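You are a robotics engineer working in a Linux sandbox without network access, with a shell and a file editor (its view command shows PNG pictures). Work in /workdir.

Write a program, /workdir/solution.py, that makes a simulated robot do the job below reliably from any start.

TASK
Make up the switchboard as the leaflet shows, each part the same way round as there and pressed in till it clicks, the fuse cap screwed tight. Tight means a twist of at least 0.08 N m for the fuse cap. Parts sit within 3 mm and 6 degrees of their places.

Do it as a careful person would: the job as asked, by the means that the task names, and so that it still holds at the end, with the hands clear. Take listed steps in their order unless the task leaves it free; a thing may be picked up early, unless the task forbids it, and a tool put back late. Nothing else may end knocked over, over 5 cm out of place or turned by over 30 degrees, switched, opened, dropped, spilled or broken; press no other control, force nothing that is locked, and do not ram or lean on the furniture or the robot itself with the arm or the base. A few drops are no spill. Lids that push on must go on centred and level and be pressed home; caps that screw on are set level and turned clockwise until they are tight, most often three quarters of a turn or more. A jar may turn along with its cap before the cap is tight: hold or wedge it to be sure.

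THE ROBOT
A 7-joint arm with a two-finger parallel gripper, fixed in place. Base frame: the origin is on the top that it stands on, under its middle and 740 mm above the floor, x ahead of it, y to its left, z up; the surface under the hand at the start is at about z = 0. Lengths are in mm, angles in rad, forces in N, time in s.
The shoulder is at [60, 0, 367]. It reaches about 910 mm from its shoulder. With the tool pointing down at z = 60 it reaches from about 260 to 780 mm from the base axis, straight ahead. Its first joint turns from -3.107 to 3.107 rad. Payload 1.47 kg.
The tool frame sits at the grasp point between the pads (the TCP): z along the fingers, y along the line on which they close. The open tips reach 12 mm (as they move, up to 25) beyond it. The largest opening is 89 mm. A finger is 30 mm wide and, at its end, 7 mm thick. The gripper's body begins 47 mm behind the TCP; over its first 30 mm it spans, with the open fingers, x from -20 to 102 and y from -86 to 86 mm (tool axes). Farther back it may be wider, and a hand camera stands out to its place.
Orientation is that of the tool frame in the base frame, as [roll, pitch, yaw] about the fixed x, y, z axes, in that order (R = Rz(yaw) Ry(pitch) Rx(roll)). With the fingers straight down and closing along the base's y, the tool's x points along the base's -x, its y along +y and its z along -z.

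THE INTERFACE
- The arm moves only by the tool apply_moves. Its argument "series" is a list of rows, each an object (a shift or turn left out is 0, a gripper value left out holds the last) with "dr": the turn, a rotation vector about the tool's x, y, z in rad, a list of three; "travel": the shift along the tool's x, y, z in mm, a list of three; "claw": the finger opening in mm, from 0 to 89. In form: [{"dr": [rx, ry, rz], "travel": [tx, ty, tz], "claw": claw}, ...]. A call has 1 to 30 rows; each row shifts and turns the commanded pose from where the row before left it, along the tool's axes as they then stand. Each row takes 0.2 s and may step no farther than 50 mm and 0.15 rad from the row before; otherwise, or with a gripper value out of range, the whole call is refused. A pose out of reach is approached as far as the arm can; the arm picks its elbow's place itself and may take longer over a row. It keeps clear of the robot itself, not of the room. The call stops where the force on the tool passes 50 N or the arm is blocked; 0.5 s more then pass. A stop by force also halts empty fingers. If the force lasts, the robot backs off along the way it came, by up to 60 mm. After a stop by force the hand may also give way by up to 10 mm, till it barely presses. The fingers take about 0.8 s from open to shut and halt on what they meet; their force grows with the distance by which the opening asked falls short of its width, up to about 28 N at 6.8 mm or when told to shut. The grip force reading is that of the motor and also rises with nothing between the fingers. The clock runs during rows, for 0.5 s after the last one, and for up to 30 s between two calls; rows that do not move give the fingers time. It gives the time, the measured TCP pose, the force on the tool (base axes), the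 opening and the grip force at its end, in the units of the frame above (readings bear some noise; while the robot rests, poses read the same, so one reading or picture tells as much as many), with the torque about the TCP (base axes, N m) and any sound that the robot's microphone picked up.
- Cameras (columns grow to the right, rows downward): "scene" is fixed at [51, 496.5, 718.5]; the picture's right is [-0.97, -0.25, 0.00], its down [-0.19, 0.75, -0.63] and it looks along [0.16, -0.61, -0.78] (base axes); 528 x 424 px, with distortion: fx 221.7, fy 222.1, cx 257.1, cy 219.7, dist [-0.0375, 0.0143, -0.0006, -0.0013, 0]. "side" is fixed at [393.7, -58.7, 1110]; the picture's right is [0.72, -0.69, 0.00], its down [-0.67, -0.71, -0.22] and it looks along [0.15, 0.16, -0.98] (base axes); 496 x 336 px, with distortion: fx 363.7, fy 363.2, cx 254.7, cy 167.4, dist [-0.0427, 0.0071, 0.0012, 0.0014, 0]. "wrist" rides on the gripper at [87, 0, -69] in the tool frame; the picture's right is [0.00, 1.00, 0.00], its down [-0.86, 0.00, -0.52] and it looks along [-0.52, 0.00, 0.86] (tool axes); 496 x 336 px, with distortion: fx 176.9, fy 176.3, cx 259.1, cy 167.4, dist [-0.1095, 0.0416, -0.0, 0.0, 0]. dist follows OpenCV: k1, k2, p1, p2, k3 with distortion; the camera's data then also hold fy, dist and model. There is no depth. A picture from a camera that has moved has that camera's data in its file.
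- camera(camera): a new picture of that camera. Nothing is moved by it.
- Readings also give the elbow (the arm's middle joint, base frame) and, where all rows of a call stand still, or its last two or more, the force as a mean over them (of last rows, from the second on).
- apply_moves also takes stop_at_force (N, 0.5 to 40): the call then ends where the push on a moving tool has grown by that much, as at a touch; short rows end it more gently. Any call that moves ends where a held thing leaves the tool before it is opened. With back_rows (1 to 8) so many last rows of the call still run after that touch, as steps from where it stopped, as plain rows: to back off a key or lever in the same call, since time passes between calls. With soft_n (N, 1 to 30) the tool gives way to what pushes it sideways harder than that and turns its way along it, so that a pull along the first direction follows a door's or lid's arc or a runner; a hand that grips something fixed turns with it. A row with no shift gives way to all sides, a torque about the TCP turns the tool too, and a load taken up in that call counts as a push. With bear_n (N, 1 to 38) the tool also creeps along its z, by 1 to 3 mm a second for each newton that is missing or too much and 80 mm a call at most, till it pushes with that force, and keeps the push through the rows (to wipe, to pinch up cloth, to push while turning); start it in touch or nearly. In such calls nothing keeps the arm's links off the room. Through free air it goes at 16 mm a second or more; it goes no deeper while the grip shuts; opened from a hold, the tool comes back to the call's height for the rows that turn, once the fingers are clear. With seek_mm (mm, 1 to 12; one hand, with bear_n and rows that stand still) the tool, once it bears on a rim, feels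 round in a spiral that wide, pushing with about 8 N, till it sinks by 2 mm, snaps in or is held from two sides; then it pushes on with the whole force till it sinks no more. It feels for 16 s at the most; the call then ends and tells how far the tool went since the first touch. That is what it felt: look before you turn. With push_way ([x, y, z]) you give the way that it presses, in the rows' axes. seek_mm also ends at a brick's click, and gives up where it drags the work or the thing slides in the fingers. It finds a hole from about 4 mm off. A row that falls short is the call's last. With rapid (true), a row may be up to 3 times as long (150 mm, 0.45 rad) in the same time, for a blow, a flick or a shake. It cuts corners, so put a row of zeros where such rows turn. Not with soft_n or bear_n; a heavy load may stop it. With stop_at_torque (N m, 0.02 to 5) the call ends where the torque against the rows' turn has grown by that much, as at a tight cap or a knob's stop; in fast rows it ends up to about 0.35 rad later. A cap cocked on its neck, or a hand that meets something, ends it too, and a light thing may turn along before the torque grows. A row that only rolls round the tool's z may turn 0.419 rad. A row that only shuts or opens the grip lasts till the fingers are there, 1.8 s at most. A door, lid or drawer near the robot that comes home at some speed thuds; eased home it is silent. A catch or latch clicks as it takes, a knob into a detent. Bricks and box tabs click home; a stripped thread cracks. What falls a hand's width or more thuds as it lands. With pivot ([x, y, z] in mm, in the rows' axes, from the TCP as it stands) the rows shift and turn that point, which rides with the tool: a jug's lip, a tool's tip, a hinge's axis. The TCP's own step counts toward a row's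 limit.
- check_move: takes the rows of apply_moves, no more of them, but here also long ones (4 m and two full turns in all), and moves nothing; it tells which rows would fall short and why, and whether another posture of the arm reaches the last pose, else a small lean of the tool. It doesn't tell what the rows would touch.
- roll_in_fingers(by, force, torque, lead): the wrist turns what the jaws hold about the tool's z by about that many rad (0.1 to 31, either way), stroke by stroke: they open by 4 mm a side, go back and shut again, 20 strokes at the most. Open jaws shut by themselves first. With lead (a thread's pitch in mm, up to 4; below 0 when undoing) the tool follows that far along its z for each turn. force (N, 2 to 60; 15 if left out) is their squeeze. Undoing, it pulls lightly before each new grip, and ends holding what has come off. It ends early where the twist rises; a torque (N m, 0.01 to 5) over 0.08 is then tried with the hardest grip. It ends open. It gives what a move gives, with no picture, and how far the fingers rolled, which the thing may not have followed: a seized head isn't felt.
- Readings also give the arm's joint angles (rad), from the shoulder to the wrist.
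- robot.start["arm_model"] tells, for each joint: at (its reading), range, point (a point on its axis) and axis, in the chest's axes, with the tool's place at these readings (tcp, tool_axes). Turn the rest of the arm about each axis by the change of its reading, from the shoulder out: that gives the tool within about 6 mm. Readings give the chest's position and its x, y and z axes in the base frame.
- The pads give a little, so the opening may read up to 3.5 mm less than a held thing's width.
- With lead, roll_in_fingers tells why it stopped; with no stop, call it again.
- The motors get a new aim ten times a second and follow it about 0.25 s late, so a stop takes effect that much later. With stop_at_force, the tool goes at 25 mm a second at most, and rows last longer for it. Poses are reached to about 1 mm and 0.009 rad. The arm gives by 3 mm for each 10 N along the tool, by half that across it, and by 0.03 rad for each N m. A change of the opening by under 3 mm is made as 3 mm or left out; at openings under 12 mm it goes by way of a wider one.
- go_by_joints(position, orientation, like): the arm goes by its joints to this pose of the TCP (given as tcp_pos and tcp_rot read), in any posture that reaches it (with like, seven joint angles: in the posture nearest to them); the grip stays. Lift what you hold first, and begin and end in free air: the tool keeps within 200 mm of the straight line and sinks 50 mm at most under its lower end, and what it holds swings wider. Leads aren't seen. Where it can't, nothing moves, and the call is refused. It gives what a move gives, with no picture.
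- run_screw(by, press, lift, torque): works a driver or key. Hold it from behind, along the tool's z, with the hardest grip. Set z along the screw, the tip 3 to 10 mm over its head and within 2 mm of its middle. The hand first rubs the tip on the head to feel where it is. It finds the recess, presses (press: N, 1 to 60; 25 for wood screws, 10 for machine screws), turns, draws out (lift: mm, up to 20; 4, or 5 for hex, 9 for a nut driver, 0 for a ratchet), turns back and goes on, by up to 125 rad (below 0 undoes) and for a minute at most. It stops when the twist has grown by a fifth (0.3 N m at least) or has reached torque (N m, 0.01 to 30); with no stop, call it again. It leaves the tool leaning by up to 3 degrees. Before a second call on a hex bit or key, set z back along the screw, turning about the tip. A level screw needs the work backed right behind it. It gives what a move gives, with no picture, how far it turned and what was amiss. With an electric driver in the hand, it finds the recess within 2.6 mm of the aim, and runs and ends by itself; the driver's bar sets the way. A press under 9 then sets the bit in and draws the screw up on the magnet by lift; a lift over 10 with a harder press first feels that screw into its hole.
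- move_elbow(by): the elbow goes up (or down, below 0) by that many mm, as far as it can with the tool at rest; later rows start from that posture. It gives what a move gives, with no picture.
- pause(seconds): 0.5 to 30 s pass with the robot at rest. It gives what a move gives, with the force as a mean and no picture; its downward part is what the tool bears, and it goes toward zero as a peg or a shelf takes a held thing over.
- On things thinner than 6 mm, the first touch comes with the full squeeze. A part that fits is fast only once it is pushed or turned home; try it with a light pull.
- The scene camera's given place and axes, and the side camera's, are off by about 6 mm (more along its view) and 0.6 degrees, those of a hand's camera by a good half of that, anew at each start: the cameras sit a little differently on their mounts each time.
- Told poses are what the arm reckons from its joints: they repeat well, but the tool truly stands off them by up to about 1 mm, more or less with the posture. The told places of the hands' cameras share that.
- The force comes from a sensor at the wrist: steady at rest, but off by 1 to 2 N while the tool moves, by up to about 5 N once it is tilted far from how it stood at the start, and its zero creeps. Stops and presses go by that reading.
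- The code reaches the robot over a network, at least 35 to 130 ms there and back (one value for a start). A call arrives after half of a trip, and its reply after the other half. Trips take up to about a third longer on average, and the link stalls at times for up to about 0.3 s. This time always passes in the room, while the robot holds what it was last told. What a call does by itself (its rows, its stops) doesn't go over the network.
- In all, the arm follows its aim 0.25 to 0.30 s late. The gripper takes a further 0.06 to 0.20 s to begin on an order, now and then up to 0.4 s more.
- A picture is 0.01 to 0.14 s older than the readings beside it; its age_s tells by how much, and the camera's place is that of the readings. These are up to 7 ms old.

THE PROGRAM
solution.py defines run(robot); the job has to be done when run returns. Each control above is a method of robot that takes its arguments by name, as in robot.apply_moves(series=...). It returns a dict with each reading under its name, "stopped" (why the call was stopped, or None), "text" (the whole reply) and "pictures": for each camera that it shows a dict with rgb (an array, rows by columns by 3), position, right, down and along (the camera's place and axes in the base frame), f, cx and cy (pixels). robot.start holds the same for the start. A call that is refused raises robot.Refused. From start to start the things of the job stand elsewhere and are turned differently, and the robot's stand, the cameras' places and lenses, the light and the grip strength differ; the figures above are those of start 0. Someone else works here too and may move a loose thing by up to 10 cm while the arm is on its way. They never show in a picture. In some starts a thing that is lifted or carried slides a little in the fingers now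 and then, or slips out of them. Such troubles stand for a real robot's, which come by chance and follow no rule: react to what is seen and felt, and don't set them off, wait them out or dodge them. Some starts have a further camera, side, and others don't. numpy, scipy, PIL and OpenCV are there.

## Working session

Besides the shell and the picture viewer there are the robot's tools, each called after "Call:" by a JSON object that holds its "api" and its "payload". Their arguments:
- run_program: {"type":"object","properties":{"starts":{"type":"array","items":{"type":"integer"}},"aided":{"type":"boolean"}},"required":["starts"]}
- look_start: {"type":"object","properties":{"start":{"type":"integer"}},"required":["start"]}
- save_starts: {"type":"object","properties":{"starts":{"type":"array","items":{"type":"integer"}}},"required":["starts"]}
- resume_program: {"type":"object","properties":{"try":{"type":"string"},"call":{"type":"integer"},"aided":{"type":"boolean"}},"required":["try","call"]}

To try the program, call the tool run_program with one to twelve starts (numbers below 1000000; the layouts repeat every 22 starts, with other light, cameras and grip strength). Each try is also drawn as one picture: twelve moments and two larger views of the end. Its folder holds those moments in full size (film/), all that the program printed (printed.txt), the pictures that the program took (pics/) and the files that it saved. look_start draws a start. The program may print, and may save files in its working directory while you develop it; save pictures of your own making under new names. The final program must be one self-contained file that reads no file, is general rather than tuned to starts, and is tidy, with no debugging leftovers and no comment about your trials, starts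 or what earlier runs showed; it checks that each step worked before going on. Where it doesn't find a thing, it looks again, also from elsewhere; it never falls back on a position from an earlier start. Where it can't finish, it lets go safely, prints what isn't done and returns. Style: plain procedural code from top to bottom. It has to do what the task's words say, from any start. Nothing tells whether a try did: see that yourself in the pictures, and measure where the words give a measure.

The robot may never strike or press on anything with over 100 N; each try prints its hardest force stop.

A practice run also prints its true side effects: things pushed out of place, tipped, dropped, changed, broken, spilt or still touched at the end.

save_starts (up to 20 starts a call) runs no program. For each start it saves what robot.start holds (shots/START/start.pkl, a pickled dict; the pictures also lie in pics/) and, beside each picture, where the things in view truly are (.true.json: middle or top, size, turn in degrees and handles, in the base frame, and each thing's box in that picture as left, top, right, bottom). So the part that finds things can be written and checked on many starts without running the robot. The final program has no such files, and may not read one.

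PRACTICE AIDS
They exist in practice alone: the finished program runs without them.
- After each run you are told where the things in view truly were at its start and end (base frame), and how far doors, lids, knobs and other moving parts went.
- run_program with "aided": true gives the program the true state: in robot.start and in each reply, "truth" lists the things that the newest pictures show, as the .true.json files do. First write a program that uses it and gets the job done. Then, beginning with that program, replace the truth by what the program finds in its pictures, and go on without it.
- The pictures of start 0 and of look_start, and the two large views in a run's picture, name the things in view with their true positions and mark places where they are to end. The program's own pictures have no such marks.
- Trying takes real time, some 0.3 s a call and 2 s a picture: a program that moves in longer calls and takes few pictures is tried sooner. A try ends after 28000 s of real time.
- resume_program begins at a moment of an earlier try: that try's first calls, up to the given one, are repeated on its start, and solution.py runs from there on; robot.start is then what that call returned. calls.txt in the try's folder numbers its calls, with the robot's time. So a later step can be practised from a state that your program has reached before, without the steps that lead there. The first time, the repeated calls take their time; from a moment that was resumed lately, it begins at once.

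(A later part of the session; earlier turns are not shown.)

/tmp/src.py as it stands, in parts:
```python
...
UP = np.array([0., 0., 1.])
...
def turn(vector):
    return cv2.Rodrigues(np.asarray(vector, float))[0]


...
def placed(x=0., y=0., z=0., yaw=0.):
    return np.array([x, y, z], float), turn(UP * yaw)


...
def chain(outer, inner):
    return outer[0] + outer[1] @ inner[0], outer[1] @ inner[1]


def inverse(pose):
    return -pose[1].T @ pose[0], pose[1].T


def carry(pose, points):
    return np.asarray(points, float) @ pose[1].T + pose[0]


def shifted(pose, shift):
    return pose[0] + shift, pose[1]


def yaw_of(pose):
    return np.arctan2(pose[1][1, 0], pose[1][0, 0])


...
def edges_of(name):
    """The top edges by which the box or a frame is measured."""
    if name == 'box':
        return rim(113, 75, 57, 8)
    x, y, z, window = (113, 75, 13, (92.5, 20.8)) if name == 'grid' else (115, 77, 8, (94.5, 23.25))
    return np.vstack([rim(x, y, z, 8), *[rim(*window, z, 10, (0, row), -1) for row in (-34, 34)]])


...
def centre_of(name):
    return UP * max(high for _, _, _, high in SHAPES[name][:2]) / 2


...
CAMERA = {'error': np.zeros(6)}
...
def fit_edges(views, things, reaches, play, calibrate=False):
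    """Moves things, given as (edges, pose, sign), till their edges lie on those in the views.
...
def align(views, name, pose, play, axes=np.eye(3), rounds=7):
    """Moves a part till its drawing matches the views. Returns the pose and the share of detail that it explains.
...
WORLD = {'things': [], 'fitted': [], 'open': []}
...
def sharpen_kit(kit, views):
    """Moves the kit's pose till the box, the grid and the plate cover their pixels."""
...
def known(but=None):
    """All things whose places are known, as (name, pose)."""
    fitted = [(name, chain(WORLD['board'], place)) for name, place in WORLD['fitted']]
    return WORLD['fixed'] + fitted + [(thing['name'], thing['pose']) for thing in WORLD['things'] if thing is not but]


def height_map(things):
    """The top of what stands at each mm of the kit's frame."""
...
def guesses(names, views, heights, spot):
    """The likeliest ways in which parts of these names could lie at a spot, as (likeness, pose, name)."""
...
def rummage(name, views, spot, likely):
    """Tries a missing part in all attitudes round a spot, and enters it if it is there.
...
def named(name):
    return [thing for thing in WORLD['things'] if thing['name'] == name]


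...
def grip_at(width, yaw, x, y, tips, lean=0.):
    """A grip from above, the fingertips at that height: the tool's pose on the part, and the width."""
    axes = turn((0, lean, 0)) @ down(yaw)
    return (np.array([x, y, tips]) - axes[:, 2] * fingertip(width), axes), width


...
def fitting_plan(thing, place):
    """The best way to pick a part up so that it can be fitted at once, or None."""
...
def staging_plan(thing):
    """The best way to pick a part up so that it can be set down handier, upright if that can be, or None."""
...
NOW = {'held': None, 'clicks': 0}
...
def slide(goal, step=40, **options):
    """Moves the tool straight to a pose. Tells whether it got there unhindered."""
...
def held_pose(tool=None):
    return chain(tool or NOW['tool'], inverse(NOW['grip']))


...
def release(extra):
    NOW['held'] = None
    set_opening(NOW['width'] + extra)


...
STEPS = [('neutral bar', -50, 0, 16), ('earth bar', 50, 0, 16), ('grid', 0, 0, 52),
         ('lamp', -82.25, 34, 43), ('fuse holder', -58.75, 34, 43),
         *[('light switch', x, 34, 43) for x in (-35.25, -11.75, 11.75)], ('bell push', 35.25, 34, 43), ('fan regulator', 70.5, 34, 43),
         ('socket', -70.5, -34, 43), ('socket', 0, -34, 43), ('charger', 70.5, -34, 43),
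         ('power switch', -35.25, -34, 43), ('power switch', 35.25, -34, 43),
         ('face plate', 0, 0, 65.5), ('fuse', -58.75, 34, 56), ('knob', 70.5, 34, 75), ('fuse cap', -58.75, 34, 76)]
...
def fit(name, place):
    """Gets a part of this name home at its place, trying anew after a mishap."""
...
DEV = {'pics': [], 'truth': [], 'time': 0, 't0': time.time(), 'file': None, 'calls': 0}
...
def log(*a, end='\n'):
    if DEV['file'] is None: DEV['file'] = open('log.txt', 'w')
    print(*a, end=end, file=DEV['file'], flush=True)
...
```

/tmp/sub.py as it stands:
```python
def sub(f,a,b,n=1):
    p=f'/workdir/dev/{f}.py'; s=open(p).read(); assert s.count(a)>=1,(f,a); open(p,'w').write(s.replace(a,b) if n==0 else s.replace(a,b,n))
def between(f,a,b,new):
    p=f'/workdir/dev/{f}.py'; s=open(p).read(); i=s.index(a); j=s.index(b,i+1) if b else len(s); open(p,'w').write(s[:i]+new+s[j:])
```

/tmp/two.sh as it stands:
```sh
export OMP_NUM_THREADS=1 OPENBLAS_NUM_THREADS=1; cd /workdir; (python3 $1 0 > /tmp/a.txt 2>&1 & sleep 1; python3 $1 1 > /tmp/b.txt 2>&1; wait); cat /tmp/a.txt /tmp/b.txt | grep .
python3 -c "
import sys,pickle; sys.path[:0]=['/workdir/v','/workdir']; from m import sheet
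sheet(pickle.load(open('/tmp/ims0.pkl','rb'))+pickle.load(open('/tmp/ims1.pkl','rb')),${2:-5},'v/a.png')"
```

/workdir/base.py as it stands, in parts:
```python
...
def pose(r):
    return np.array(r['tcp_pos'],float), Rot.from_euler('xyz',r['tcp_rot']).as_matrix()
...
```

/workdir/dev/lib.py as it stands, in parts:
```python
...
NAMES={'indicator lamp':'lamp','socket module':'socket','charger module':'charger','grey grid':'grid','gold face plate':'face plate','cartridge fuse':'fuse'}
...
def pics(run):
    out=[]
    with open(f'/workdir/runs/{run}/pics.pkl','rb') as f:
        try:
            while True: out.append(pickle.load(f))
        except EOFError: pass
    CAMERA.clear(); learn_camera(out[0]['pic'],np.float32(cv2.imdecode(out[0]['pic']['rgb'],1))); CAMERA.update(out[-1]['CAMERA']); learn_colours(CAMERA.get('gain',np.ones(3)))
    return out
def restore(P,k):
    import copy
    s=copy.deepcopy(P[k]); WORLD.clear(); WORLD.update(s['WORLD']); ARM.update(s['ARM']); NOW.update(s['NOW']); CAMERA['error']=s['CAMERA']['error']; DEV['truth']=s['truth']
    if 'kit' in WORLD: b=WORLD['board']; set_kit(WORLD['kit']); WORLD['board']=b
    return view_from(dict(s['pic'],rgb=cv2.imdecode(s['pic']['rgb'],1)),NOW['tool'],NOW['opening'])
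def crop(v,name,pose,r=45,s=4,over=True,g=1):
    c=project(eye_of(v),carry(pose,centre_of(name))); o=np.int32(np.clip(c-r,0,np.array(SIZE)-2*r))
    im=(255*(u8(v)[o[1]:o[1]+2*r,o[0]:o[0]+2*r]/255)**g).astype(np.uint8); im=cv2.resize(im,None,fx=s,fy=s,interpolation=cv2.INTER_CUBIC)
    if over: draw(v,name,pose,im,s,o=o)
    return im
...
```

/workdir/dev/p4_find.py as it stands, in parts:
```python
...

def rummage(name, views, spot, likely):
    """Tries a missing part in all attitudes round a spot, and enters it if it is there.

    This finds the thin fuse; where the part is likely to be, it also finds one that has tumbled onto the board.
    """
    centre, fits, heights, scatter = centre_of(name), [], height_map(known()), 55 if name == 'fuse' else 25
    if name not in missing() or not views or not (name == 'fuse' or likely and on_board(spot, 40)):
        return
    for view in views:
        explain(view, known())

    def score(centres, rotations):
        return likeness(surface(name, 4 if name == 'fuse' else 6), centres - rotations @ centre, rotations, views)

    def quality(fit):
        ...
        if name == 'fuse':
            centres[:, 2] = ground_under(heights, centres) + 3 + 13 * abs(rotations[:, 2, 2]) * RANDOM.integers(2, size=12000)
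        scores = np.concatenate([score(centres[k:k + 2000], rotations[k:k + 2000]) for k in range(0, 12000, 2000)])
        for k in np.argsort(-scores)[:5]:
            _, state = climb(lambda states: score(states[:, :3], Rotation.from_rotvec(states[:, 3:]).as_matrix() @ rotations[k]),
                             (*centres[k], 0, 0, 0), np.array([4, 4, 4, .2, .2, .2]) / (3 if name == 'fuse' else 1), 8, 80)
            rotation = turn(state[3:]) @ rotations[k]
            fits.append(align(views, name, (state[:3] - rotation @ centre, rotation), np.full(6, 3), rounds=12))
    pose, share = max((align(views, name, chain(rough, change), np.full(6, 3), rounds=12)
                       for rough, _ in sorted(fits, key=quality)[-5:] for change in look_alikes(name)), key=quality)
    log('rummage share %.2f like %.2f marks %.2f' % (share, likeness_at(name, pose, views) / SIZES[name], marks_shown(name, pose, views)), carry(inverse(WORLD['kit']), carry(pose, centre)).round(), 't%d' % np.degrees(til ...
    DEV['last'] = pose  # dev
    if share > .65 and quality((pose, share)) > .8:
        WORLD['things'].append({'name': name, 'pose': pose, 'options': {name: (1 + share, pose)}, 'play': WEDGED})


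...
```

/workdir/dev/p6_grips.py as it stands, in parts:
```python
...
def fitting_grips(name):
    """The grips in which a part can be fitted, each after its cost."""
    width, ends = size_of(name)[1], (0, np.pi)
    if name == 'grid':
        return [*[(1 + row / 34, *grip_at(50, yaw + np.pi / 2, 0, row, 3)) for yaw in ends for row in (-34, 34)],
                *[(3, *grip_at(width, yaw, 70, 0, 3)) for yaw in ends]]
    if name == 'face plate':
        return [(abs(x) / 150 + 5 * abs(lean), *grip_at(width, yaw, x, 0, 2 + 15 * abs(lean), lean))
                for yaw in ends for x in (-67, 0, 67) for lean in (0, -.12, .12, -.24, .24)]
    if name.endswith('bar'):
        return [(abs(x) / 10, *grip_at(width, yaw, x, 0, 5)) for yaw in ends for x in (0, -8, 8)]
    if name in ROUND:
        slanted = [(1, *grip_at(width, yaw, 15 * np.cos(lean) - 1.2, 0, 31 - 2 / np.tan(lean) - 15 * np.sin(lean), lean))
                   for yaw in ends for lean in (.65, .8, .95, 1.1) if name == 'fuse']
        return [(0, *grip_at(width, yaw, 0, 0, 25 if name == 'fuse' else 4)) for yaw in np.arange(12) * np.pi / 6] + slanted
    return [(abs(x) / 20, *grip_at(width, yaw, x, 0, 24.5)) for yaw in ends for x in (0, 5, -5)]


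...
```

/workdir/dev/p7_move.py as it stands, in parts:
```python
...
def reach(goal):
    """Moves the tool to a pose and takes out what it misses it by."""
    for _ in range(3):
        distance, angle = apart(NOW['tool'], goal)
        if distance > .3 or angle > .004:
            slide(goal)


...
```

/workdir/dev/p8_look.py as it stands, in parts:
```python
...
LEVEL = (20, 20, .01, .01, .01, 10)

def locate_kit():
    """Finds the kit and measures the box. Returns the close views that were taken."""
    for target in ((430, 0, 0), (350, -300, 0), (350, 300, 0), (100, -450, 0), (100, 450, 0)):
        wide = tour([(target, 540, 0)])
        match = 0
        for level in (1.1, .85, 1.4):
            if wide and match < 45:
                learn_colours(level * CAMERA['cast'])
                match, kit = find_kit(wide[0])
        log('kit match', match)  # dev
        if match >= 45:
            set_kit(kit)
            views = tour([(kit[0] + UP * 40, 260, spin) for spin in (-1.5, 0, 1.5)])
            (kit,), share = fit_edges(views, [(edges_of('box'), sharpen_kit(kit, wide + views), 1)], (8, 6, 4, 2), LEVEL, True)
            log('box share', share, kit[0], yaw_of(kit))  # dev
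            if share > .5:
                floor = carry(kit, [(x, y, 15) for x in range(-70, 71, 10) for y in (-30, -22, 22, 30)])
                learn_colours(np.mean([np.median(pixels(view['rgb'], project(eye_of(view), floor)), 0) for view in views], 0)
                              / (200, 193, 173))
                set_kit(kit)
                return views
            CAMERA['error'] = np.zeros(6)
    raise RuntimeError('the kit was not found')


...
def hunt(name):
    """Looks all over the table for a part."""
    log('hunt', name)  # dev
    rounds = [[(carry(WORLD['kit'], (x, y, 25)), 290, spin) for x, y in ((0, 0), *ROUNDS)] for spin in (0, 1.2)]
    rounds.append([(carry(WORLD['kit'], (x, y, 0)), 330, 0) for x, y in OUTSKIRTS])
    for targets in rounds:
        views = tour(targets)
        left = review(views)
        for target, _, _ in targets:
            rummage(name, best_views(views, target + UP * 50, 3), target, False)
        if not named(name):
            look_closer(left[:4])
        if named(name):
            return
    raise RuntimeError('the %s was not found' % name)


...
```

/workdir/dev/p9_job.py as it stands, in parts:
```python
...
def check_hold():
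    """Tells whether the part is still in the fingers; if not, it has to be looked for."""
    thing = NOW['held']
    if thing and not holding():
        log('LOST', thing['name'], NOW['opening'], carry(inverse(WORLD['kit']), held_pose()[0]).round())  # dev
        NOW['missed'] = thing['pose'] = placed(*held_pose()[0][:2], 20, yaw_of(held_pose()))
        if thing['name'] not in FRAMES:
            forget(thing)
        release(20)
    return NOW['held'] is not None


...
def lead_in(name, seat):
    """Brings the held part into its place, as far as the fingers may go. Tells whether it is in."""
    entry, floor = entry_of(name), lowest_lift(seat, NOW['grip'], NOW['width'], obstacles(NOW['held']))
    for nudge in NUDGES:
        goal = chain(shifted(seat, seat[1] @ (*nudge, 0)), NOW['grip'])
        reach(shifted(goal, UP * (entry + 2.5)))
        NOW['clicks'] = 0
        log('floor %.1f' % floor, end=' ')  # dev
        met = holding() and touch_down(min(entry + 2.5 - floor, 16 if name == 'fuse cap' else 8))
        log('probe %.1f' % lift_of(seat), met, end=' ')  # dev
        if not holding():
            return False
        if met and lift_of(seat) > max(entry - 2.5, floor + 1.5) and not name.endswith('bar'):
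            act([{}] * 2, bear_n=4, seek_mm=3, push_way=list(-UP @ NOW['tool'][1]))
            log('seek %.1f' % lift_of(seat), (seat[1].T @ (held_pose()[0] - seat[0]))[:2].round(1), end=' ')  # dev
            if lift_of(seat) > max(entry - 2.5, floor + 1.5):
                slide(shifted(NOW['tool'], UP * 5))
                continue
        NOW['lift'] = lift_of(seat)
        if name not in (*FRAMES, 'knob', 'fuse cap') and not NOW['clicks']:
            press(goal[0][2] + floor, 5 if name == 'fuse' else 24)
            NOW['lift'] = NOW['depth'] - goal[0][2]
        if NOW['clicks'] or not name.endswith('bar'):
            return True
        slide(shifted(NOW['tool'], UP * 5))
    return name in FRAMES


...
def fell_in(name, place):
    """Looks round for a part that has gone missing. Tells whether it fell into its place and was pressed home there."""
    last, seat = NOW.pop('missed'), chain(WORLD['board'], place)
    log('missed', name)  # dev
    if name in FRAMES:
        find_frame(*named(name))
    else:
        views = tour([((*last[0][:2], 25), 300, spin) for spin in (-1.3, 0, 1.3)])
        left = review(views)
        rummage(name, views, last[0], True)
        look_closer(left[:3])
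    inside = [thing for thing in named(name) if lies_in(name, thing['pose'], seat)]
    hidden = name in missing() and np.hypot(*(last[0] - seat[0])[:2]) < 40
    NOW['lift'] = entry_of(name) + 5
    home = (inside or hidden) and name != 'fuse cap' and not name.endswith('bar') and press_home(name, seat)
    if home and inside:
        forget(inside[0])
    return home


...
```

```bash
cd /workdir; cat > /tmp/e1.py <<'E'
exec(open('/tmp/sub.py').read())
f='/workdir/dev/p8_look.py'
sub(f,'''def locate_kit():''','''def measure_box(rough, views):
    """Measures the box, and how the camera sits on its mount, from many first guesses. Returns the best share and pose."""
    fits = []
    for x, y in itertools.product(range(-16, 17, 8), repeat=2):
        CAMERA['error'] = np.zeros(6)
        (kit,), share = fit_edges(views, [(edges_of('box'), chain(rough, placed(x, y)), 1)], (8, 6, 4, 2), LEVEL, True)
        fits.append((share, kit, CAMERA['error']))
    share, kit, CAMERA['error'] = max(fits, key=lambda fit: fit[0])
    return share, kit


def locate_kit():''')
sub(f,'''            (kit,), share = fit_edges(views, [(edges_of('box'), sharpen_kit(kit, wide + views), 1)], (8, 6, 4, 2), LEVEL, True)
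''','''            share, kit = measure_box(sharpen_kit(kit, wide + views), views)
''')
sub(f,"            if share > .5:\n                floor","            if share > .85:\n                floor")
E
python3 /tmp/e1.py; for s in 68 76; do grep -n -B3 -A28 "left the tool" runs/030_start$s/log.txt | sed 's/fly [0-9] -\?[0-9]* //g' | cut -c1-420 | head -42; echo ==========; done
```

```text
68-#40 inspect light switch {'light switch': 1.65, 'power switch': 1.58, 'bell push': 1.59}
69-    moved 0.5 0.3° t0 true light switch e[-0.5 -0.9] yaw -1 tilt 0 foot 12
70-grasp True [0.4 0.1 0.2] 44.8 of 45.0
71:#41 grip 0.56 0.58  [-1.3 -0.   1.7] [-0.  1. -0.] board 0.78 [0.3 0.3] -0.03 [stop: stopped in row 2: the held thing left the tool; the commanded pose is now the measured one] [stop: stopped in row 2: the force on the tool passed its limit at 52 N (the readings are from after the stop); the c] floor -1.5 probe 29.8 False LOST light switch 0.0 [-10.  30.  73.]
72-missed light switch
73-#42 #43 #44 rummage share 0.64 like -0.02 marks 0.20 [-50.  45.  51.] t54
74-closer [ -20. -117.   12.]
75-#45 #46 closer [ -6. -99.  19.]
76-#47 #48 closer [  23. -139.    8.]
77-#49 #50 thumb 17.5 ~20.5/-1,0,5 ~20.2/-2,1,9 ~20.1/-3,2,13 ~19.7/-2,2,14 ~19.5/-4,3,18 ~19.4/-3,1,19 ~19.4/-5,2,23 ~19.4/-5,2,27 no click
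78-thumb lift 16.4
79-thumb 17.6 ~20.4/-0,0,4 ~19.7/-1,1,8 ~19.6/-2,1,11 ~19.3/-2,1,14 ~19.2/-4,2,18 ~19.2/-3,0,19 ~19.1/-5,2,24 ~19.1/-5,1,27 ~19.1/-5,1,30 ~19.1/-6,1,33 ~19.1/-7,2,36 no click
80-thumb lift 16.1
81-take light switch fit cost 0.2 lean 0 open 62
82-#51 inspect light switch {'light switch': 1.73, 'bell push': 1.68, 'power switch': 1.67}
83-    moved 0.6 0.0° t0 true light switch e[ 0.1 -1.3] yaw 0 tilt 0 foot 12
84-grasp True [ 0.1  0.6 -0.2] 44.8 of 45.0
85-#52 grip 0.44 0.50  [-2.6  0.6  0.3] [-2. -1.  0.] board 0.75 [-0.2 -0.6] -0.20 floor -1.5 probe 21.6 True seek 21.6 [ 5.2 -4.2] floor -1.5 probe 21.2 True seek 21.1 [-0.4 -0.1] floor -1.5 probe 22.1 True seek 21.5 [-1.1 -3.6] floor -1.5 probe 21.8 True seek 21.4 [ 0.8 -2.7] floor -1.5 probe 21.8 True seek 21.2 [-3.2  2.3] #53 grip -0.20 0.48  [-7.   0.9  3.4] [-1.  0.  3.] set down [-0.4  0.  -7.3] None
86-#54 inspect light switch {'light switch': 1.69, 'bell push': 1.62, 'power switch': 1.61}
87-    moved 1.4 0.1° t0 true light switch e[-0.3 -0.4] yaw -0 tilt 0 foot 12
88-take light switch fit cost 0.0 lean 0 open 62
89-#55 inspect light switch {'light switch': 1.74, 'bell push': 1.68, 'power switch': 1.67}
90-    moved 0.1 0.0° t0 true light switch e[-0.4 -0.4] yaw -0 tilt 0 foot 12
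91-grasp True [-0.2 -0.5 -0.4] 45.2 of 45.0
92-#56 grip 0.43 0.53  [-3.2  1.3  1.3] [-1. -0.  1.] board 0.81 [ 0.4 -0.2] -0.03 floor -1.0 probe 24.2 True seek 24.2 [2.4 4.9] floor -1.0 probe 24.6 True seek 24.3 [-1.2  4.4] floor -1.0 probe 24.5 True seek 24.2 [1.5 3.4] floor -1.0 probe 24.4 True seek 24.2 [ 4.7 -0.3] floor -1.0 probe 24.5 True seek 24.3 [-0.  3.] #57 grip -0.56 0.38  [1.2 1.4 5.8] [-1. -3.  3.] set down [-0.2 -0.4 -8.7] None
93-#58 inspect light switch {'light switch': 1.69, 'bell push': 1.64, 'power switch': 1.63}
94-    moved 3.6 0.2° t0 true light switch e[-0.5 -1.7] yaw -0 tilt 0 foot 12
95-take light switch fit cost 0.0 lean 0 open 62
96-#59 inspect light switch {'light switch': 1.71, 'bell push': 1.66, 'power switch': 1.65}
97-    moved 0.2 0.3° t0 true light switch e[-0.5 -1.5] yaw -0 tilt 0 foot 12
98-grasp True [-0.2  0.   0.3] 44.8 of 45.0
99-#60 grip 0.53 0.55  [-1.1  0.4  1.3] [-0.  1.  0.] board 0.83 [0.4 0.1] 0.05 floor -1.5 probe 18.9 False ~17.0/0,0,0 ~13.3/0,-0,-0 ~9.9/2,1,-0 ~8.2/1,1,2 ~6.9/-2,2,8 ~6.4/-4,1,11 ~6.1/-4,2,15 [stop: stopped in row 2: the force on the tool passed its limit at 52 N (the readings are from after the stop); the c] ~7.1/3,7,-26 ~6.6/0,7,-19 ~6.7/-3,6,-12 ~6.6/-5,6,-6 ~6.5/-8,5,3 ~6.4/-10,5,9 ~6.4/-8,4,11 ~6.3/-10,4,15 [
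==========
53-#32 inspect fuse holder {'fuse holder': 1.78, 'light switch': 1.45}
54-    moved 1.3 0.1° t0 true fuse holder e[-2.  0.] yaw -180 tilt 0 foot 12
55-grasp True [ 0.  -0.4  0.5] 44.8 of 45.0
56:#33 grip 0.10 0.55 SLID [-0.3  0.4  4.4] [-0.  1.  0.] board 0.76 [-0.4 -0.7] 0.12 [stop: stopped in row 2: the held thing left the tool; the commanded pose is now the measured one] floor -1.5 probe 25.1 False LOST fuse holder 29.2 [-60.  33.  68.]
57-missed fuse holder
58-#34 #35 #36 rummage share 0.57 like -0.00 marks 0.20 [-90.  33.  43.] t16
59-closer [143. -33.  19.]
60-#37 #38 thumb 15.2 ~18.0/-3,2,10 ~17.9/-3,1,12 ~17.8/-5,0,17 ~17.8/-6,0,20 ~17.7/-6,-0,24 ~17.7/-6,0,28 no click
61-thumb lift 14.7
62-thumb 15.9 ~18.7/-2,0,7 ~18.5/-3,1,12 ~18.4/-5,0,17 ~18.2/-4,-0,19 ~18.1/-6,-0,24 ~18.0/-7,-1,29 ~17.9/-7,0,31 ~17.8/-8,-1,36 ~17.8/-8,-0,40 no click
63-thumb lift 14.8
64-hunt fuse holder
65-#39 #40 #41 #42 #43 #44 #45 #46 #47 closer [132. -35.  21.]
66-#48 #49 closer [129.  46.  20.]
67-#50 #51 closer [ -12. -174.    7.]
68-#52 #53 closer [131.  71.  19.]
69-#54 #55 #56 #57 #58 #59 #60 #61 #62 #63 #64 closer [131. -37.  21.]
70-#65 #66 closer [  23. -137.    7.]
71-#67 #68 closer [165. 149.  21.]
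72-#69 #70 closer [134.  72.  21.]
73-#71 #72 #73 #74 #75 #76 #77 #78 closer [-598.   41.    7.]
74-#79 #80 closer [-184. -264.    7.]
75-
76-END t=519 real 959
==========Traceback (most recent call last):
  File "/tmp/e1.py", line 3, in <module>
    sub(f,'''def locate_kit():''','''def measure_box(rough, views):
    ~~~^^^^^^^^^^^^^^^^^^^^^^^^^^^^^^^^^^^^^^^^^^^^^^^^^^^^^^^^^^^^
        """Measures the box, and how the camera sits on its mount, from many first guesses. Returns the best share and pose."""
        ^^^^^^^^^^^^^^^^^^^^^^^^^^^^^^^^^^^^^^^^^^^^^^^^^^^^^^^^^^^^^^^^^^^^^^^^^^^^^^^^^^^^^^^^^^^^^^^^^^^^^^^^^^^^^^^^^^^^^^^
    ...<8 lines>...
    
    
    def locate_kit():''')
    ^^^^^^^^^^^^^^^^^^^^^
  File "<string>", line 2, in sub
FileNotFoundError: [Errno 2] No such file or directory: '/workdir/dev//workdir/dev/p8_look.py.py'
```

```bash
cd /workdir; cat /tmp/sub.py; sed -i "s#f='/workdir/dev/p8_look.py'#f='p8_look'#" /tmp/e1.py; python3 /tmp/e1.py; grep -n "measure_box" dev/p8_look.py; cat > dev/c3.py <<'E'
from lib import *
from PIL import Image
ims=[]
for run,ks,name,x in (('030_start68',(41,42,43,44),'light switch',-11.75),('030_start76',(33,34,35,36),'fuse holder',-58.75)):
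    P=pics(run)
    for k in ks:
        v=restore(P,k); seat=chain(WORLD['board'],placed(x,34,43+15))
        ims.append(crop(v,name,seat,r=45 if k in (41,33) else 30,s=4 if k in (41,33) else 6,over=False))
    for t in P[ks[-1]]['truth']:
        c=carry(inverse(WORLD['board']),t['centre'])
        if abs(c[0]-x)<20 and abs(c[1]-34)<30: print(t['name'],c.round(1),t['yaw']-np.degrees(yaw_of(WORLD['board'])),t['tilt'],t['foot_top_z'])
Image.fromarray(np.vstack([np.hstack(ims[:4]),np.hstack(ims[4:])])).save('/tmp/a.png')
E
cd dev; python3 c3.py
```

```text
def sub(f,a,b,n=1):
    p=f'/workdir/dev/{f}.py'; s=open(p).read(); assert s.count(a)>=1,(f,a); open(p,'w').write(s.replace(a,b) if n==0 else s.replace(a,b,n))
def between(f,a,b,new):
    p=f'/workdir/dev/{f}.py'; s=open(p).read(); i=s.index(a); j=s.index(b,i+1) if b else len(s); open(p,'w').write(s[:i]+new+s[j:])
9:def measure_box(rough, views):
33:            share, kit = measure_box(sharpen_kit(kit, wide + views), views)
light switch [-10.6  36.4  73. ] -0.028889713985890353 30 [46.0, 100.0]
fuse holder [-57.7  37.7  75. ] -0.17757866506952524 20 [51.0, 100.0]
```

View /tmp/a.png

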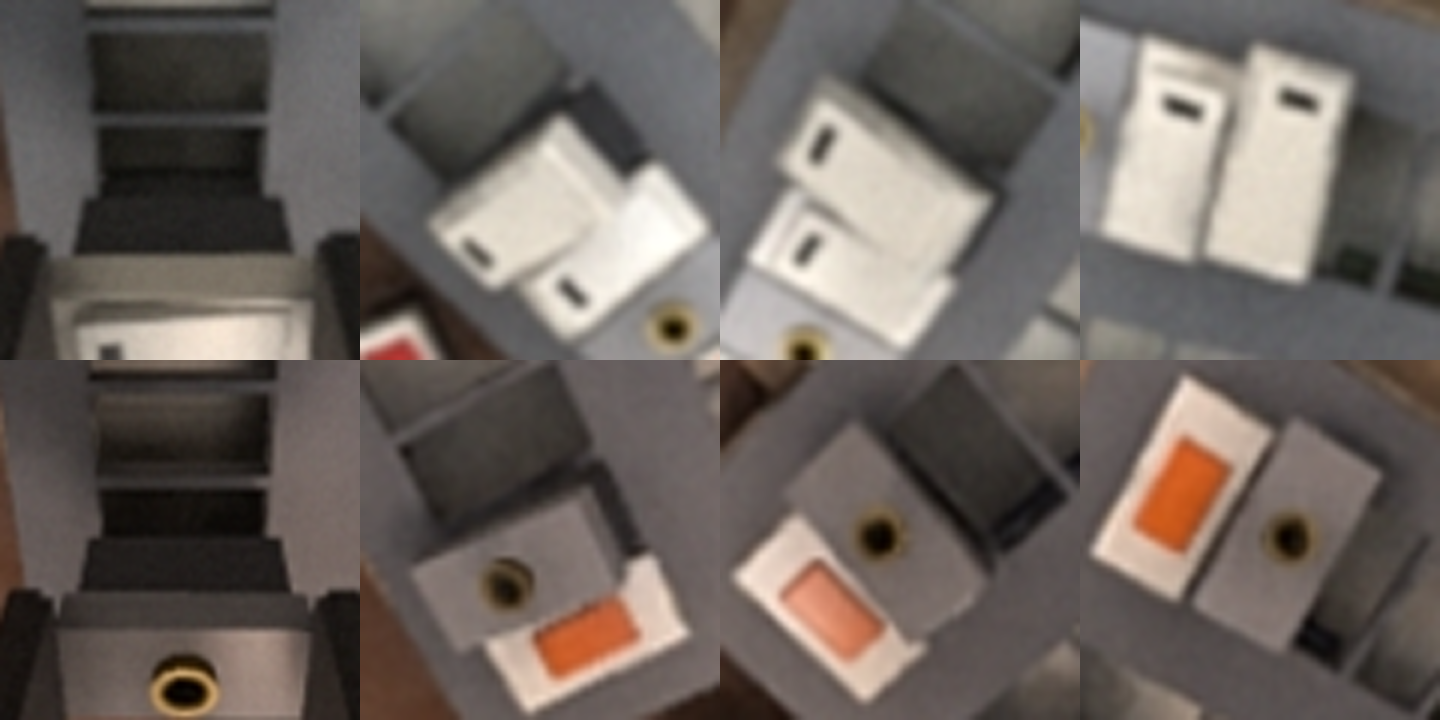

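```bash
cd /workdir; for r in 022 023 024 025 030; do for d in runs/${r}_*; do [ -f $d/log.txt ] && echo "$d $(grep -c '^== ' $d/log.txt) forced=$(grep -c -i 'forced\|DROP' $d/log.txt) $(grep -o 'SLID \[[^]]*\] \[[^]]*\]\|LOST [a-z ]* [0-9.]* \[[^]]*\]' $d/log.txt | tr '\n' ';' | cut -c1-330)"; done; done | grep -v "forced=[1-9]" | cut -c6-
```

```text
022_start24 19 forced=0 
022_start26 19 forced=0 SLID [-0.9  0.2  3.4] [ 0. -4. -0.];SLID [-0.3  1.   2.8] [-0. -2.  0.];
022_start29 19 forced=0 SLID [ 0.2  0.8 -3. ] [-2.  4.  0.];
022_start32 12 forced=0 SLID [-0.2  0.  -0.6] [-0.  1.  0.];
022_start34 19 forced=0 
022_start35 19 forced=0 
022_start36 0 forced=0 
022_start37 19 forced=0 
022_start38 19 forced=0 
022_start39 3 forced=0 
022_start41 19 forced=0 
022_start42 18 forced=0 
030_start66 19 forced=0 SLID [-1.4  0.1  9. ] [ 0. -7.  0.];
030_start67 19 forced=0 
030_start68 8 forced=0 LOST light switch 0.0 [-10.  30.  73.];
030_start69 19 forced=0 SLID [0.  0.4 5.7] [-0. -1. -0.];LOST socket 30.0 [ 121. -166.   50.];
030_start70 19 forced=0 SLID [-1.3  1.4  0.4] [0. 0. 0.];SLID [-3.8  0.6  3.2] [ 1. -5.  0.];
030_start71 19 forced=0 SLID [-1.   0.   3.1] [-0. -4.  0.];SLID [ 1.3 -0.2  0.5] [-0.  4.  0.];SLID [-3.2  0.3 -0.4] [ 0. -1. -0.];
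030_start72 19 forced=0 
030_start73 19 forced=0 LOST grid 34.3 [-255.  124.   68.];SLID [0.7 0.  0.1] [ 0.  4. -0.];
030_start74 19 forced=0 
030_start75 2 forced=0 SLID [ 0.2 -1.6 -1.2] [-0. -1. -0.];
030_start76 5 forced=0 SLID [-0.8 -1.   2.8] [-0. -4. -0.];SLID [-0.3  0.4  4.4] [-0.  1.  0.];LOST fuse holder 29.2 [-60.  33.  68.];
030_start77 1 forced=0 
```

```bash
cd /workdir; cat dev/k9.py; grep -B3 "SLID \[-1.4  0.1  9\|SLID \[0.  0.4 5.7" runs/030_start6[69]/log.txt | cut -c1-330; echo; sed -n '/== 3 /,/== 15/p' runs/030_start72/log.txt | grep "floor\|thumb" | sed 's/.*floor/floor/' | cut -c1-250
```

```text
from lib import *
import re
CASES=[('024_start46','lamp',44),('024_start55','fuse holder',36),('024_start44','fan regulator',47),('024_start44','power switch',79),('024_start36','socket',54),('024_start39','charger',76),('024_start59','lamp',28),('024_start61','socket',62),('024_start32','fuse holder',35),('024_start32','power switch',98),('024_start48','lamp',38),('024_start59','knob',120),('024_start34','fuse',92),('024_start51','fuse',89),('024_start42','fuse holder',42),('024_start36','knob',95)]
def covered(heights): return heights
ims=[]
for run,name,k in CASES[int(sys.argv[1])::2]:
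    P=pics(run); vs=[restore(P,j) for j in (k,k+1,k+2)]; restore(P,k)
    WORLD['things']=[t for t in WORLD['things'] if not (t['name']=='fuse cap' and t['pose'][0][2]>50)]
    last=[float(x) for x in re.findall(r'LOST %s \S+ \[(.*?)\]'%name,open(f'/workdir/runs/{run}/log.txt').read().split('#%d '%k)[0])[-1].split()]
    I=inverse(WORLD['kit'])
    tr=[(carry(I,t['centre']).round().tolist(),t['tilt']) for t in P[k+1]['truth'] if NAMES.get(t['name'],t['name']).endswith(name) and t['centre'][2]>35 and np.hypot(*(carry(I,t['centre'])-last)[:2])<70]
    print(run[4:],name,'lost',last,'true',tr[-2:],end=' ')
    t=time.time(); WORLD["things"]=[t for t in WORLD["things"] if t["name"]!=name]; rummage(name,vs,carry(WORLD["kit"],last),45 if name=="fuse" else 25); p=DEV["last"]; th=named(name); pl=th and (fitting_plan(th[0],placed(*[s for s in STEPS[len(WORLD["fitted"])][1:]])) or staging_plan(th[0])); print("plan",pl and (round(pl["cost"],1),"rest" in pl),end="")
    print('   ->',carry(I,carry(p,centre_of(name))).round(),'tilt %d'%np.degrees(tilt_of(p)),'%.1fs'%(time.time()-t)); ims.append(crop(vs[1],name,p,45,3))
pickle.dump(ims,open('/tmp/ims%s.pkl'%sys.argv[1],'wb'))
runs/030_start66/log.txt-fly 1 2 #74 inspect fuse {'fuse': 1.82}
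runs/030_start66/log.txt-    moved 0.6 0.0° t0 true cartridge fuse e[ 2.1 -1.5] yaw -1 tilt 0 foot 12
runs/030_start66/log.txt-grasp True [-0.1  0.1  0.5] 6.4 of 6.0
runs/030_start66/log.txt:fly 1 2 #75 grip 0.28 0.57 SLID [-1.4  0.1  9. ] [ 0. -7.  0.] board 0.76 [1.8 1.2] -0.22 floor -1.5 probe 17.5 False ~15.7/0,0,0 ~15.5/-2,-2,7 no click
--
runs/030_start69/log.txt-refused [-0.94 -0.5  -0.02  3.01  0.2   0.43  0.42] [-0.95 -0.85 -0.01  3.01  0.2   0.43  0.42] it found no way there; nothing moved
runs/030_start69/log.txt-refused [-0.94 -0.68 -0.02  3.01  0.2   0.43  0.42] [-0.95 -0.85 -0.01  3.01  0.2   0.43  0.42] it found no way there; nothing moved
runs/030_start69/log.txt-refused [-0.94 -0.76 -0.02  3.01  0.2   0.43  0.42] [-0.95 -0.85 -0.01  3.01  0.2   0.43  0.42] it found no way there; nothing moved
runs/030_start69/log.txt:#70 grip -0.23 0.63 SLID [0.  0.4 5.7] [-0. -1. -0.] set down [-0.2  0.2  6.9] stopped in row 7: the force on the tool changed by as much as was asked; the commanded pose now lies on the row's line, as far along as the tool got

floor -1.5 probe 20.4 True seek 13.8 [0.9 0.5] ~13.4/-1,0,3 ~9.9/-1,0,3 ~8.0/-3,1,8 ~7.5/-4,1,11 ~7.2/-4,1,13 ~3.8/-2,1,9 ~2.5/-2,1,9 click
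floor -1.5 probe 16.9 False ~14.4/-0,-0,1 ~11.3/-0,-1,2 ~9.2/-1,-1,5 ~8.1/-2,-0,6 ~7.8/-3,1,9 ~6.5/-3,1,10 ~5.9/-3,0,12 ~3.0/-2,0,9 ~1.5/-2,0,11 click
floor -1.5 probe 20.6 True seek 13.9 [-0.5  1.1] ~14.8/-2,0,6 ~11.5/-1,0,3 ~8.9/-2,0,5 ~8.4/-2,-0,7 ~7.6/-3,-0,10 ~7.1/-4,0,13 ~6.5/-5,2,16 ~2.6/-2,0,10 ~1.4/-2,0,11 click
floor -1.5 probe 20.0 True seek 13.9 [-0.3  0.2] ~13.0/-2,0,3 ~9.6/-1,0,3 ~8.4/-4,1,8 ~7.9/-3,0,10 ~7.4/-5,0,13 ~6.7/-5,2,15 ~2.8/-2,1,10 ~1.5/-2,1,10 click
floor -1.5 probe 17.1 False ~16.2/-1,0,3 ~15.0/-2,0,6 ~11.2/-1,1,3 ~8.9/-2,0,5 ~8.3/-3,2,8 ~8.1/-2,1,10 ~7.4/-4,2,13 ~7.0/-4,1,15 ~3.1/-1,0,10 ~1.5/-1,1,11 click
floor -1.0 probe 20.4 True seek 13.8 [-0.4 -0.3] ~14.5/-2,1,6 ~10.9/-2,0,3 ~8.8/-1,-0,4 ~8.5/-2,0,7 ~7.7/-4,0,10 ~6.9/-5,1,12 ~6.6/-4,1,14 ~3.0/-2,1,10 ~1.2/-2,1,10 click
floor -1.5 probe 16.4 False ~14.3/-0,0,0 ~10.8/0,-0,0 ~7.5/0,0,0 ~4.6/1,-1,0 ~2.9/-1,-0,6 ~2.9/-2,-0,8 ~2.8/-4,0,12 ~2.7/-4,1,14 ~2.6/-5,1,17 ~1.8/-5,1,19 click
floor -1.5 probe 22.2 True seek 1.4 [ 2.7 -0. ] ~2.6/-2,0,7 ~2.5/-3,0,11 ~2.4/-4,1,14 ~1.5/-6,1,17 click
floor -1.0 probe 20.3 True seek 1.6 [ 1.3 -1.2] ~2.3/-2,1,6 ~2.4/-3,1,9 ~1.4/-3,2,11 click
floor -1.5 probe 16.3 False ~14.6/-0,-0,-0 ~11.0/0,0,-0 ~7.5/0,0,-0 ~3.8/-0,0,-0 ~2.9/-2,1,4 ~2.8/-4,2,8 ~2.7/-5,2,12 ~2.6/-6,2,14 ~2.5/-6,2,17 ~1.5/-7,2,19 click
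floor 7.5 probe 16.7 False ~7.1/-1,1,3 ~3.6/-1,1,3 ~0.4/-2,0,5 ~0.3/-1,-0,5 no click
thumb 7.2 ~9.7/-1,0,6 ~9.1/-2,0,9 ~8.3/-3,1,12 ~7.9/-4,0,14 ~4.9/-2,-0,10 ~2.7/-2,0,10 click
thumb lift -0.3
floor 7.0 probe 20.2 True seek 13.5 [-0.8 -0.3] ~4.5/-2,0,3 ~1.5/-2,0,2 ~0.6/-2,1,5 ~0.3/-2,1,6 no click
thumb 6.8 ~9.7/-2,1,6 ~9.2/-4,1,9 ~8.7/-3,2,11 ~8.0/-4,2,14 ~4.2/-2,1,9 ~2.8/-2,1,10 click
thumb lift -0.2
```

```bash
cd /workdir; cat > /tmp/e2.py <<'E'
exec(open('/tmp/sub.py').read())
sub('p7_move','''        if distance > .3 or angle > .004:
            slide(goal)
''','''        if (distance > .3 or angle > .004) and not slide(goal) and NOW['stopped']:
            return
''')
sub('p7_move','''    """Moves the tool to a pose and takes out what it misses it by."""''','''    """Moves the tool to a pose and takes out what it misses it by, unless something stops it."""''')
sub('p6_grips','''    return [(abs(x) / 20, *grip_at(width, yaw, x, 0, 24.5)) for yaw in ends for x in (0, 5, -5)]''',
'''    return [(abs(x) / 20 + (tips - 22) / 3, *grip_at(width, yaw, x, 0, tips)) for yaw in ends for x in (0, 5, -5) for tips in (17, 24.5)]''')
sub('p6_grips','''grip_at(width, yaw, x, 0, 5)) for yaw in ends for x in (0, -8, 8)]''','''grip_at(width, yaw, x, 0, 2.5)) for yaw in ends for x in (0, -8, 8)]''')
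sub('p6_grips','''        return [*[(1 + row / 34, *grip_at(50, yaw + np.pi / 2, 0, row, 3)) for yaw in ends for row in (-34, 34)],''',
'''        return [*[(1 + row / 34 + tips / 5, *grip_at(50, yaw + np.pi / 2, 0, row, tips)) for yaw in ends for row in (-34, 34) for tips in (-2, 3)],''')
sub('p9_job','''5 if name == 'fuse' else 24)''','''5 if name == 'fuse' or floor > 1.5 else 24)''')
sub('p9_job','''        release(20)
''','''        release(20)
        slide(shifted(NOW['tool'], UP * 30))
''')
sub('p9_job','''rummage(name, views, last[0], True)''','''rummage(name, views, last, True)''')
sub('p8_look','''target + UP * 50, 3), target, False)''','''target + UP * 50, 3), placed(*target), False)''')
sub('p4_find','''def rummage(name, views, spot, likely):
    """Tries a missing part in all attitudes round a spot, and enters it if it is there.''','''def rummage(name, views, last, likely):
    """Tries a missing part in all attitudes round a pose, and enters it if it is there.''')
sub('p4_find','''    centre, fits, heights, scatter = centre_of(name), [], height_map(known()), 55 if name == 'fuse' else 25
''','''    spot, centre, fits, heights, scatter = last[0], centre_of(name), [], height_map(known()), 55 if name == 'fuse' else 25
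''')
sub('p4_find','''    pose, share = max((align(views, name, chain(rough, change)''','''    for x, y, z in itertools.product((0, -.45, .45), (0, -.45, .45), (63, 74, 85)) if name != 'fuse' else ():
        rotation = last[1] @ turn((x, y, 0))
        fits.append(align(views, name, (np.r_[spot[:2], z] - rotation @ centre, rotation), np.full(6, 3), rounds=16))
    pose, share = max((align(views, name, chain(rough, change)''')
E
python3 /tmp/e2.py; cat > dev/k9.py <<'E'
from lib import *
import re
CASES=[('030_start68','light switch',42),('030_start76','fuse holder',34),('024_start46','lamp',44),('024_start55','fuse holder',36),('024_start44','fan regulator',47),('024_start44','power switch',79),('024_start36','socket',54),('024_start39','charger',76),('024_start59','lamp',28),('024_start61','socket',62),('024_start32','fuse holder',35),('024_start32','power switch',98),('024_start48','lamp',38),('024_start59','knob',120),('024_start42','fuse holder',42),('024_start36','knob',95)]
ims=[]
for run,name,k in CASES[int(sys.argv[1])::2]:
    P=pics(run); vs=[restore(P,j) for j in (k,k+1,k+2)]; restore(P,k-1); yaw=yaw_of(held_pose()) if NOW['held'] else 0; yaw=yaw_of(WORLD['board']) if run[:3]=='024' else yaw; restore(P,k)
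    WORLD['things']=[t for t in WORLD['things'] if not (t['name']=='fuse cap' and t['pose'][0][2]>50)]
    last=[float(x) for x in re.findall(r'LOST %s \S+ \[(.*?)\]'%name,open(f'/workdir/runs/{run}/log.txt').read().split('#%d '%k)[0])[-1].split()]
    I=inverse(WORLD['kit'])
    tr=[(carry(I,t['centre']).round().tolist(),t['tilt']) for t in P[k+1]['truth'] if NAMES.get(t['name'],t['name']).endswith(name) and t['centre'][2]>35 and np.hypot(*(carry(I,t['centre'])-last)[:2])<70]
    print(run[4:],name,'lost',last,'true',tr[-2:],end=' ')
    t=time.time(); WORLD["things"]=[t for t in WORLD["things"] if t["name"]!=name]; rummage(name,vs,placed(*carry(WORLD["kit"],last),yaw),True); p=DEV["last"]; th=named(name); pl=th and (fitting_plan(th[0],placed(*[s for s in STEPS[len(WORLD["fitted"])][1:]])) or staging_plan(th[0])); print("   plan",pl and (round(pl["cost"],1),"rest" in pl),end="")
    print('%.1fs'%(time.time()-t)); ims.append(crop(vs[1],name,p,45,3))
pickle.dump(ims,open('/tmp/ims%s.pkl'%sys.argv[1],'wb'))
E
bash /tmp/two.sh dev/k9.py 6
```

```text
start68 light switch lost [-10.0, 30.0, 73.0] true [([-10.0, 37.0, 73.0], 30), ([-34.0, 35.0, 62.0], 1)] rummage share 0.66 like -0.05 marks 0.20 [-59.  20.  55.] t22
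   plan []14.6s
start46 lamp lost [-105.0, 55.0, 120.0] true [([-49.0, 48.0, 82.0], 180)] rummage share 0.20 like -0.01 marks 0.20 [-42.  53.  60.] t118
   plan []13.6s
start44 fan regulator lost [28.0, 38.0, 144.0] true [([30.0, 31.0, 97.0], 5)] rummage share 0.86 like 0.21 marks 0.38 [30. 32. 94.] t6
   plan (np.float64(0.3), True)22.2s
start36 socket lost [-71.0, -33.0, 115.0] true [([-70.0, -34.0, 60.0], 0)] rummage share 0.90 like 0.20 marks 0.75 [-70. -34.  60.] t0
   plan (np.float64(0.6), False)19.1s
start59 lamp lost [-82.0, 34.0, 97.0] true [([-96.0, 33.0, 76.0], 85)] rummage share 0.81 like 0.93 marks 0.20 [-95.  33.  76.] t81
   plan (np.float64(0.7), True)12.5s
start32 fuse holder lost [-59.0, 33.0, 97.0] true [([-62.0, 33.0, 82.0], 12)] rummage share 0.60 like -0.00 marks 0.20 [-93.   3.  41.] t134
   plan []13.7s
start48 lamp lost [-82.0, 34.0, 97.0] true [([-91.0, 35.0, 76.0], 85)] rummage share 0.82 like 0.84 marks 0.20 [-90.  35.  76.] t80
   plan (np.float64(0.7), True)12.6s
start42 fuse holder lost [42.0, 63.0, 147.0] true [([60.0, 31.0, 38.0], 83)] rummage share 0.68 like 0.44 marks 0.20 [62. 32. 38.] t80
   plan None16.4s
start76 fuse holder lost [-60.0, 33.0, 68.0] true [([-58.0, 37.0, 75.0], 20)] rummage share 0.59 like 0.00 marks 0.20 [-92.  30.  41.] t21
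   plan []13.3s
start55 fuse holder lost [-59.0, 35.0, 114.0] true [([-60.0, 30.0, 81.0], 21)] rummage share 0.74 like -0.13 marks 0.80 [-60.  30.  80.] t22
   plan (np.float64(0.4), True)14.0s
start44 power switch lost [42.0, -38.0, 99.0] true [([32.0, -38.0, 82.0], 55)] rummage share 0.78 like 0.34 marks 0.37 [ 35. -38.  82.] t56
   plan (np.float64(0.5), True)14.6s
start39 charger lost [85.0, -36.0, 100.0] true [([92.0, -39.0, 81.0], 0)] rummage share 0.77 like 0.70 marks 0.20 [ 94. -40.  81.] t2
   plan (np.float64(-0.1), False)19.3s
start61 socket lost [-6.0, -29.0, 111.0] true [([2.0, -38.0, 79.0], 35), ([-71.0, -34.0, 59.0], 0)] rummage share 0.87 like 0.10 marks 0.67 [  2. -38.  79.] t34
   plan (np.float64(0.4), True)20.1s
start32 power switch lost [-22.0, 32.0, 130.0] true [([-8.0, 1.0, 91.0], 47), ([-35.0, -35.0, 61.0], 0)] rummage share 0.47 like 0.50 marks 0.20 [19. 10. 58.] t158
   plan []15.5s
start59 knob lost [77.0, 29.0, 116.0] true [] rummage share 0.00 like 0.00 marks 0.20 [73. 45. 51.] t173
   plan []9.7s
start36 knob lost [104.0, -11.0, 145.0] true [] rummage share 0.00 like 0.00 marks 0.20 [95. -9. 49.] t83
   plan []6.1s
```

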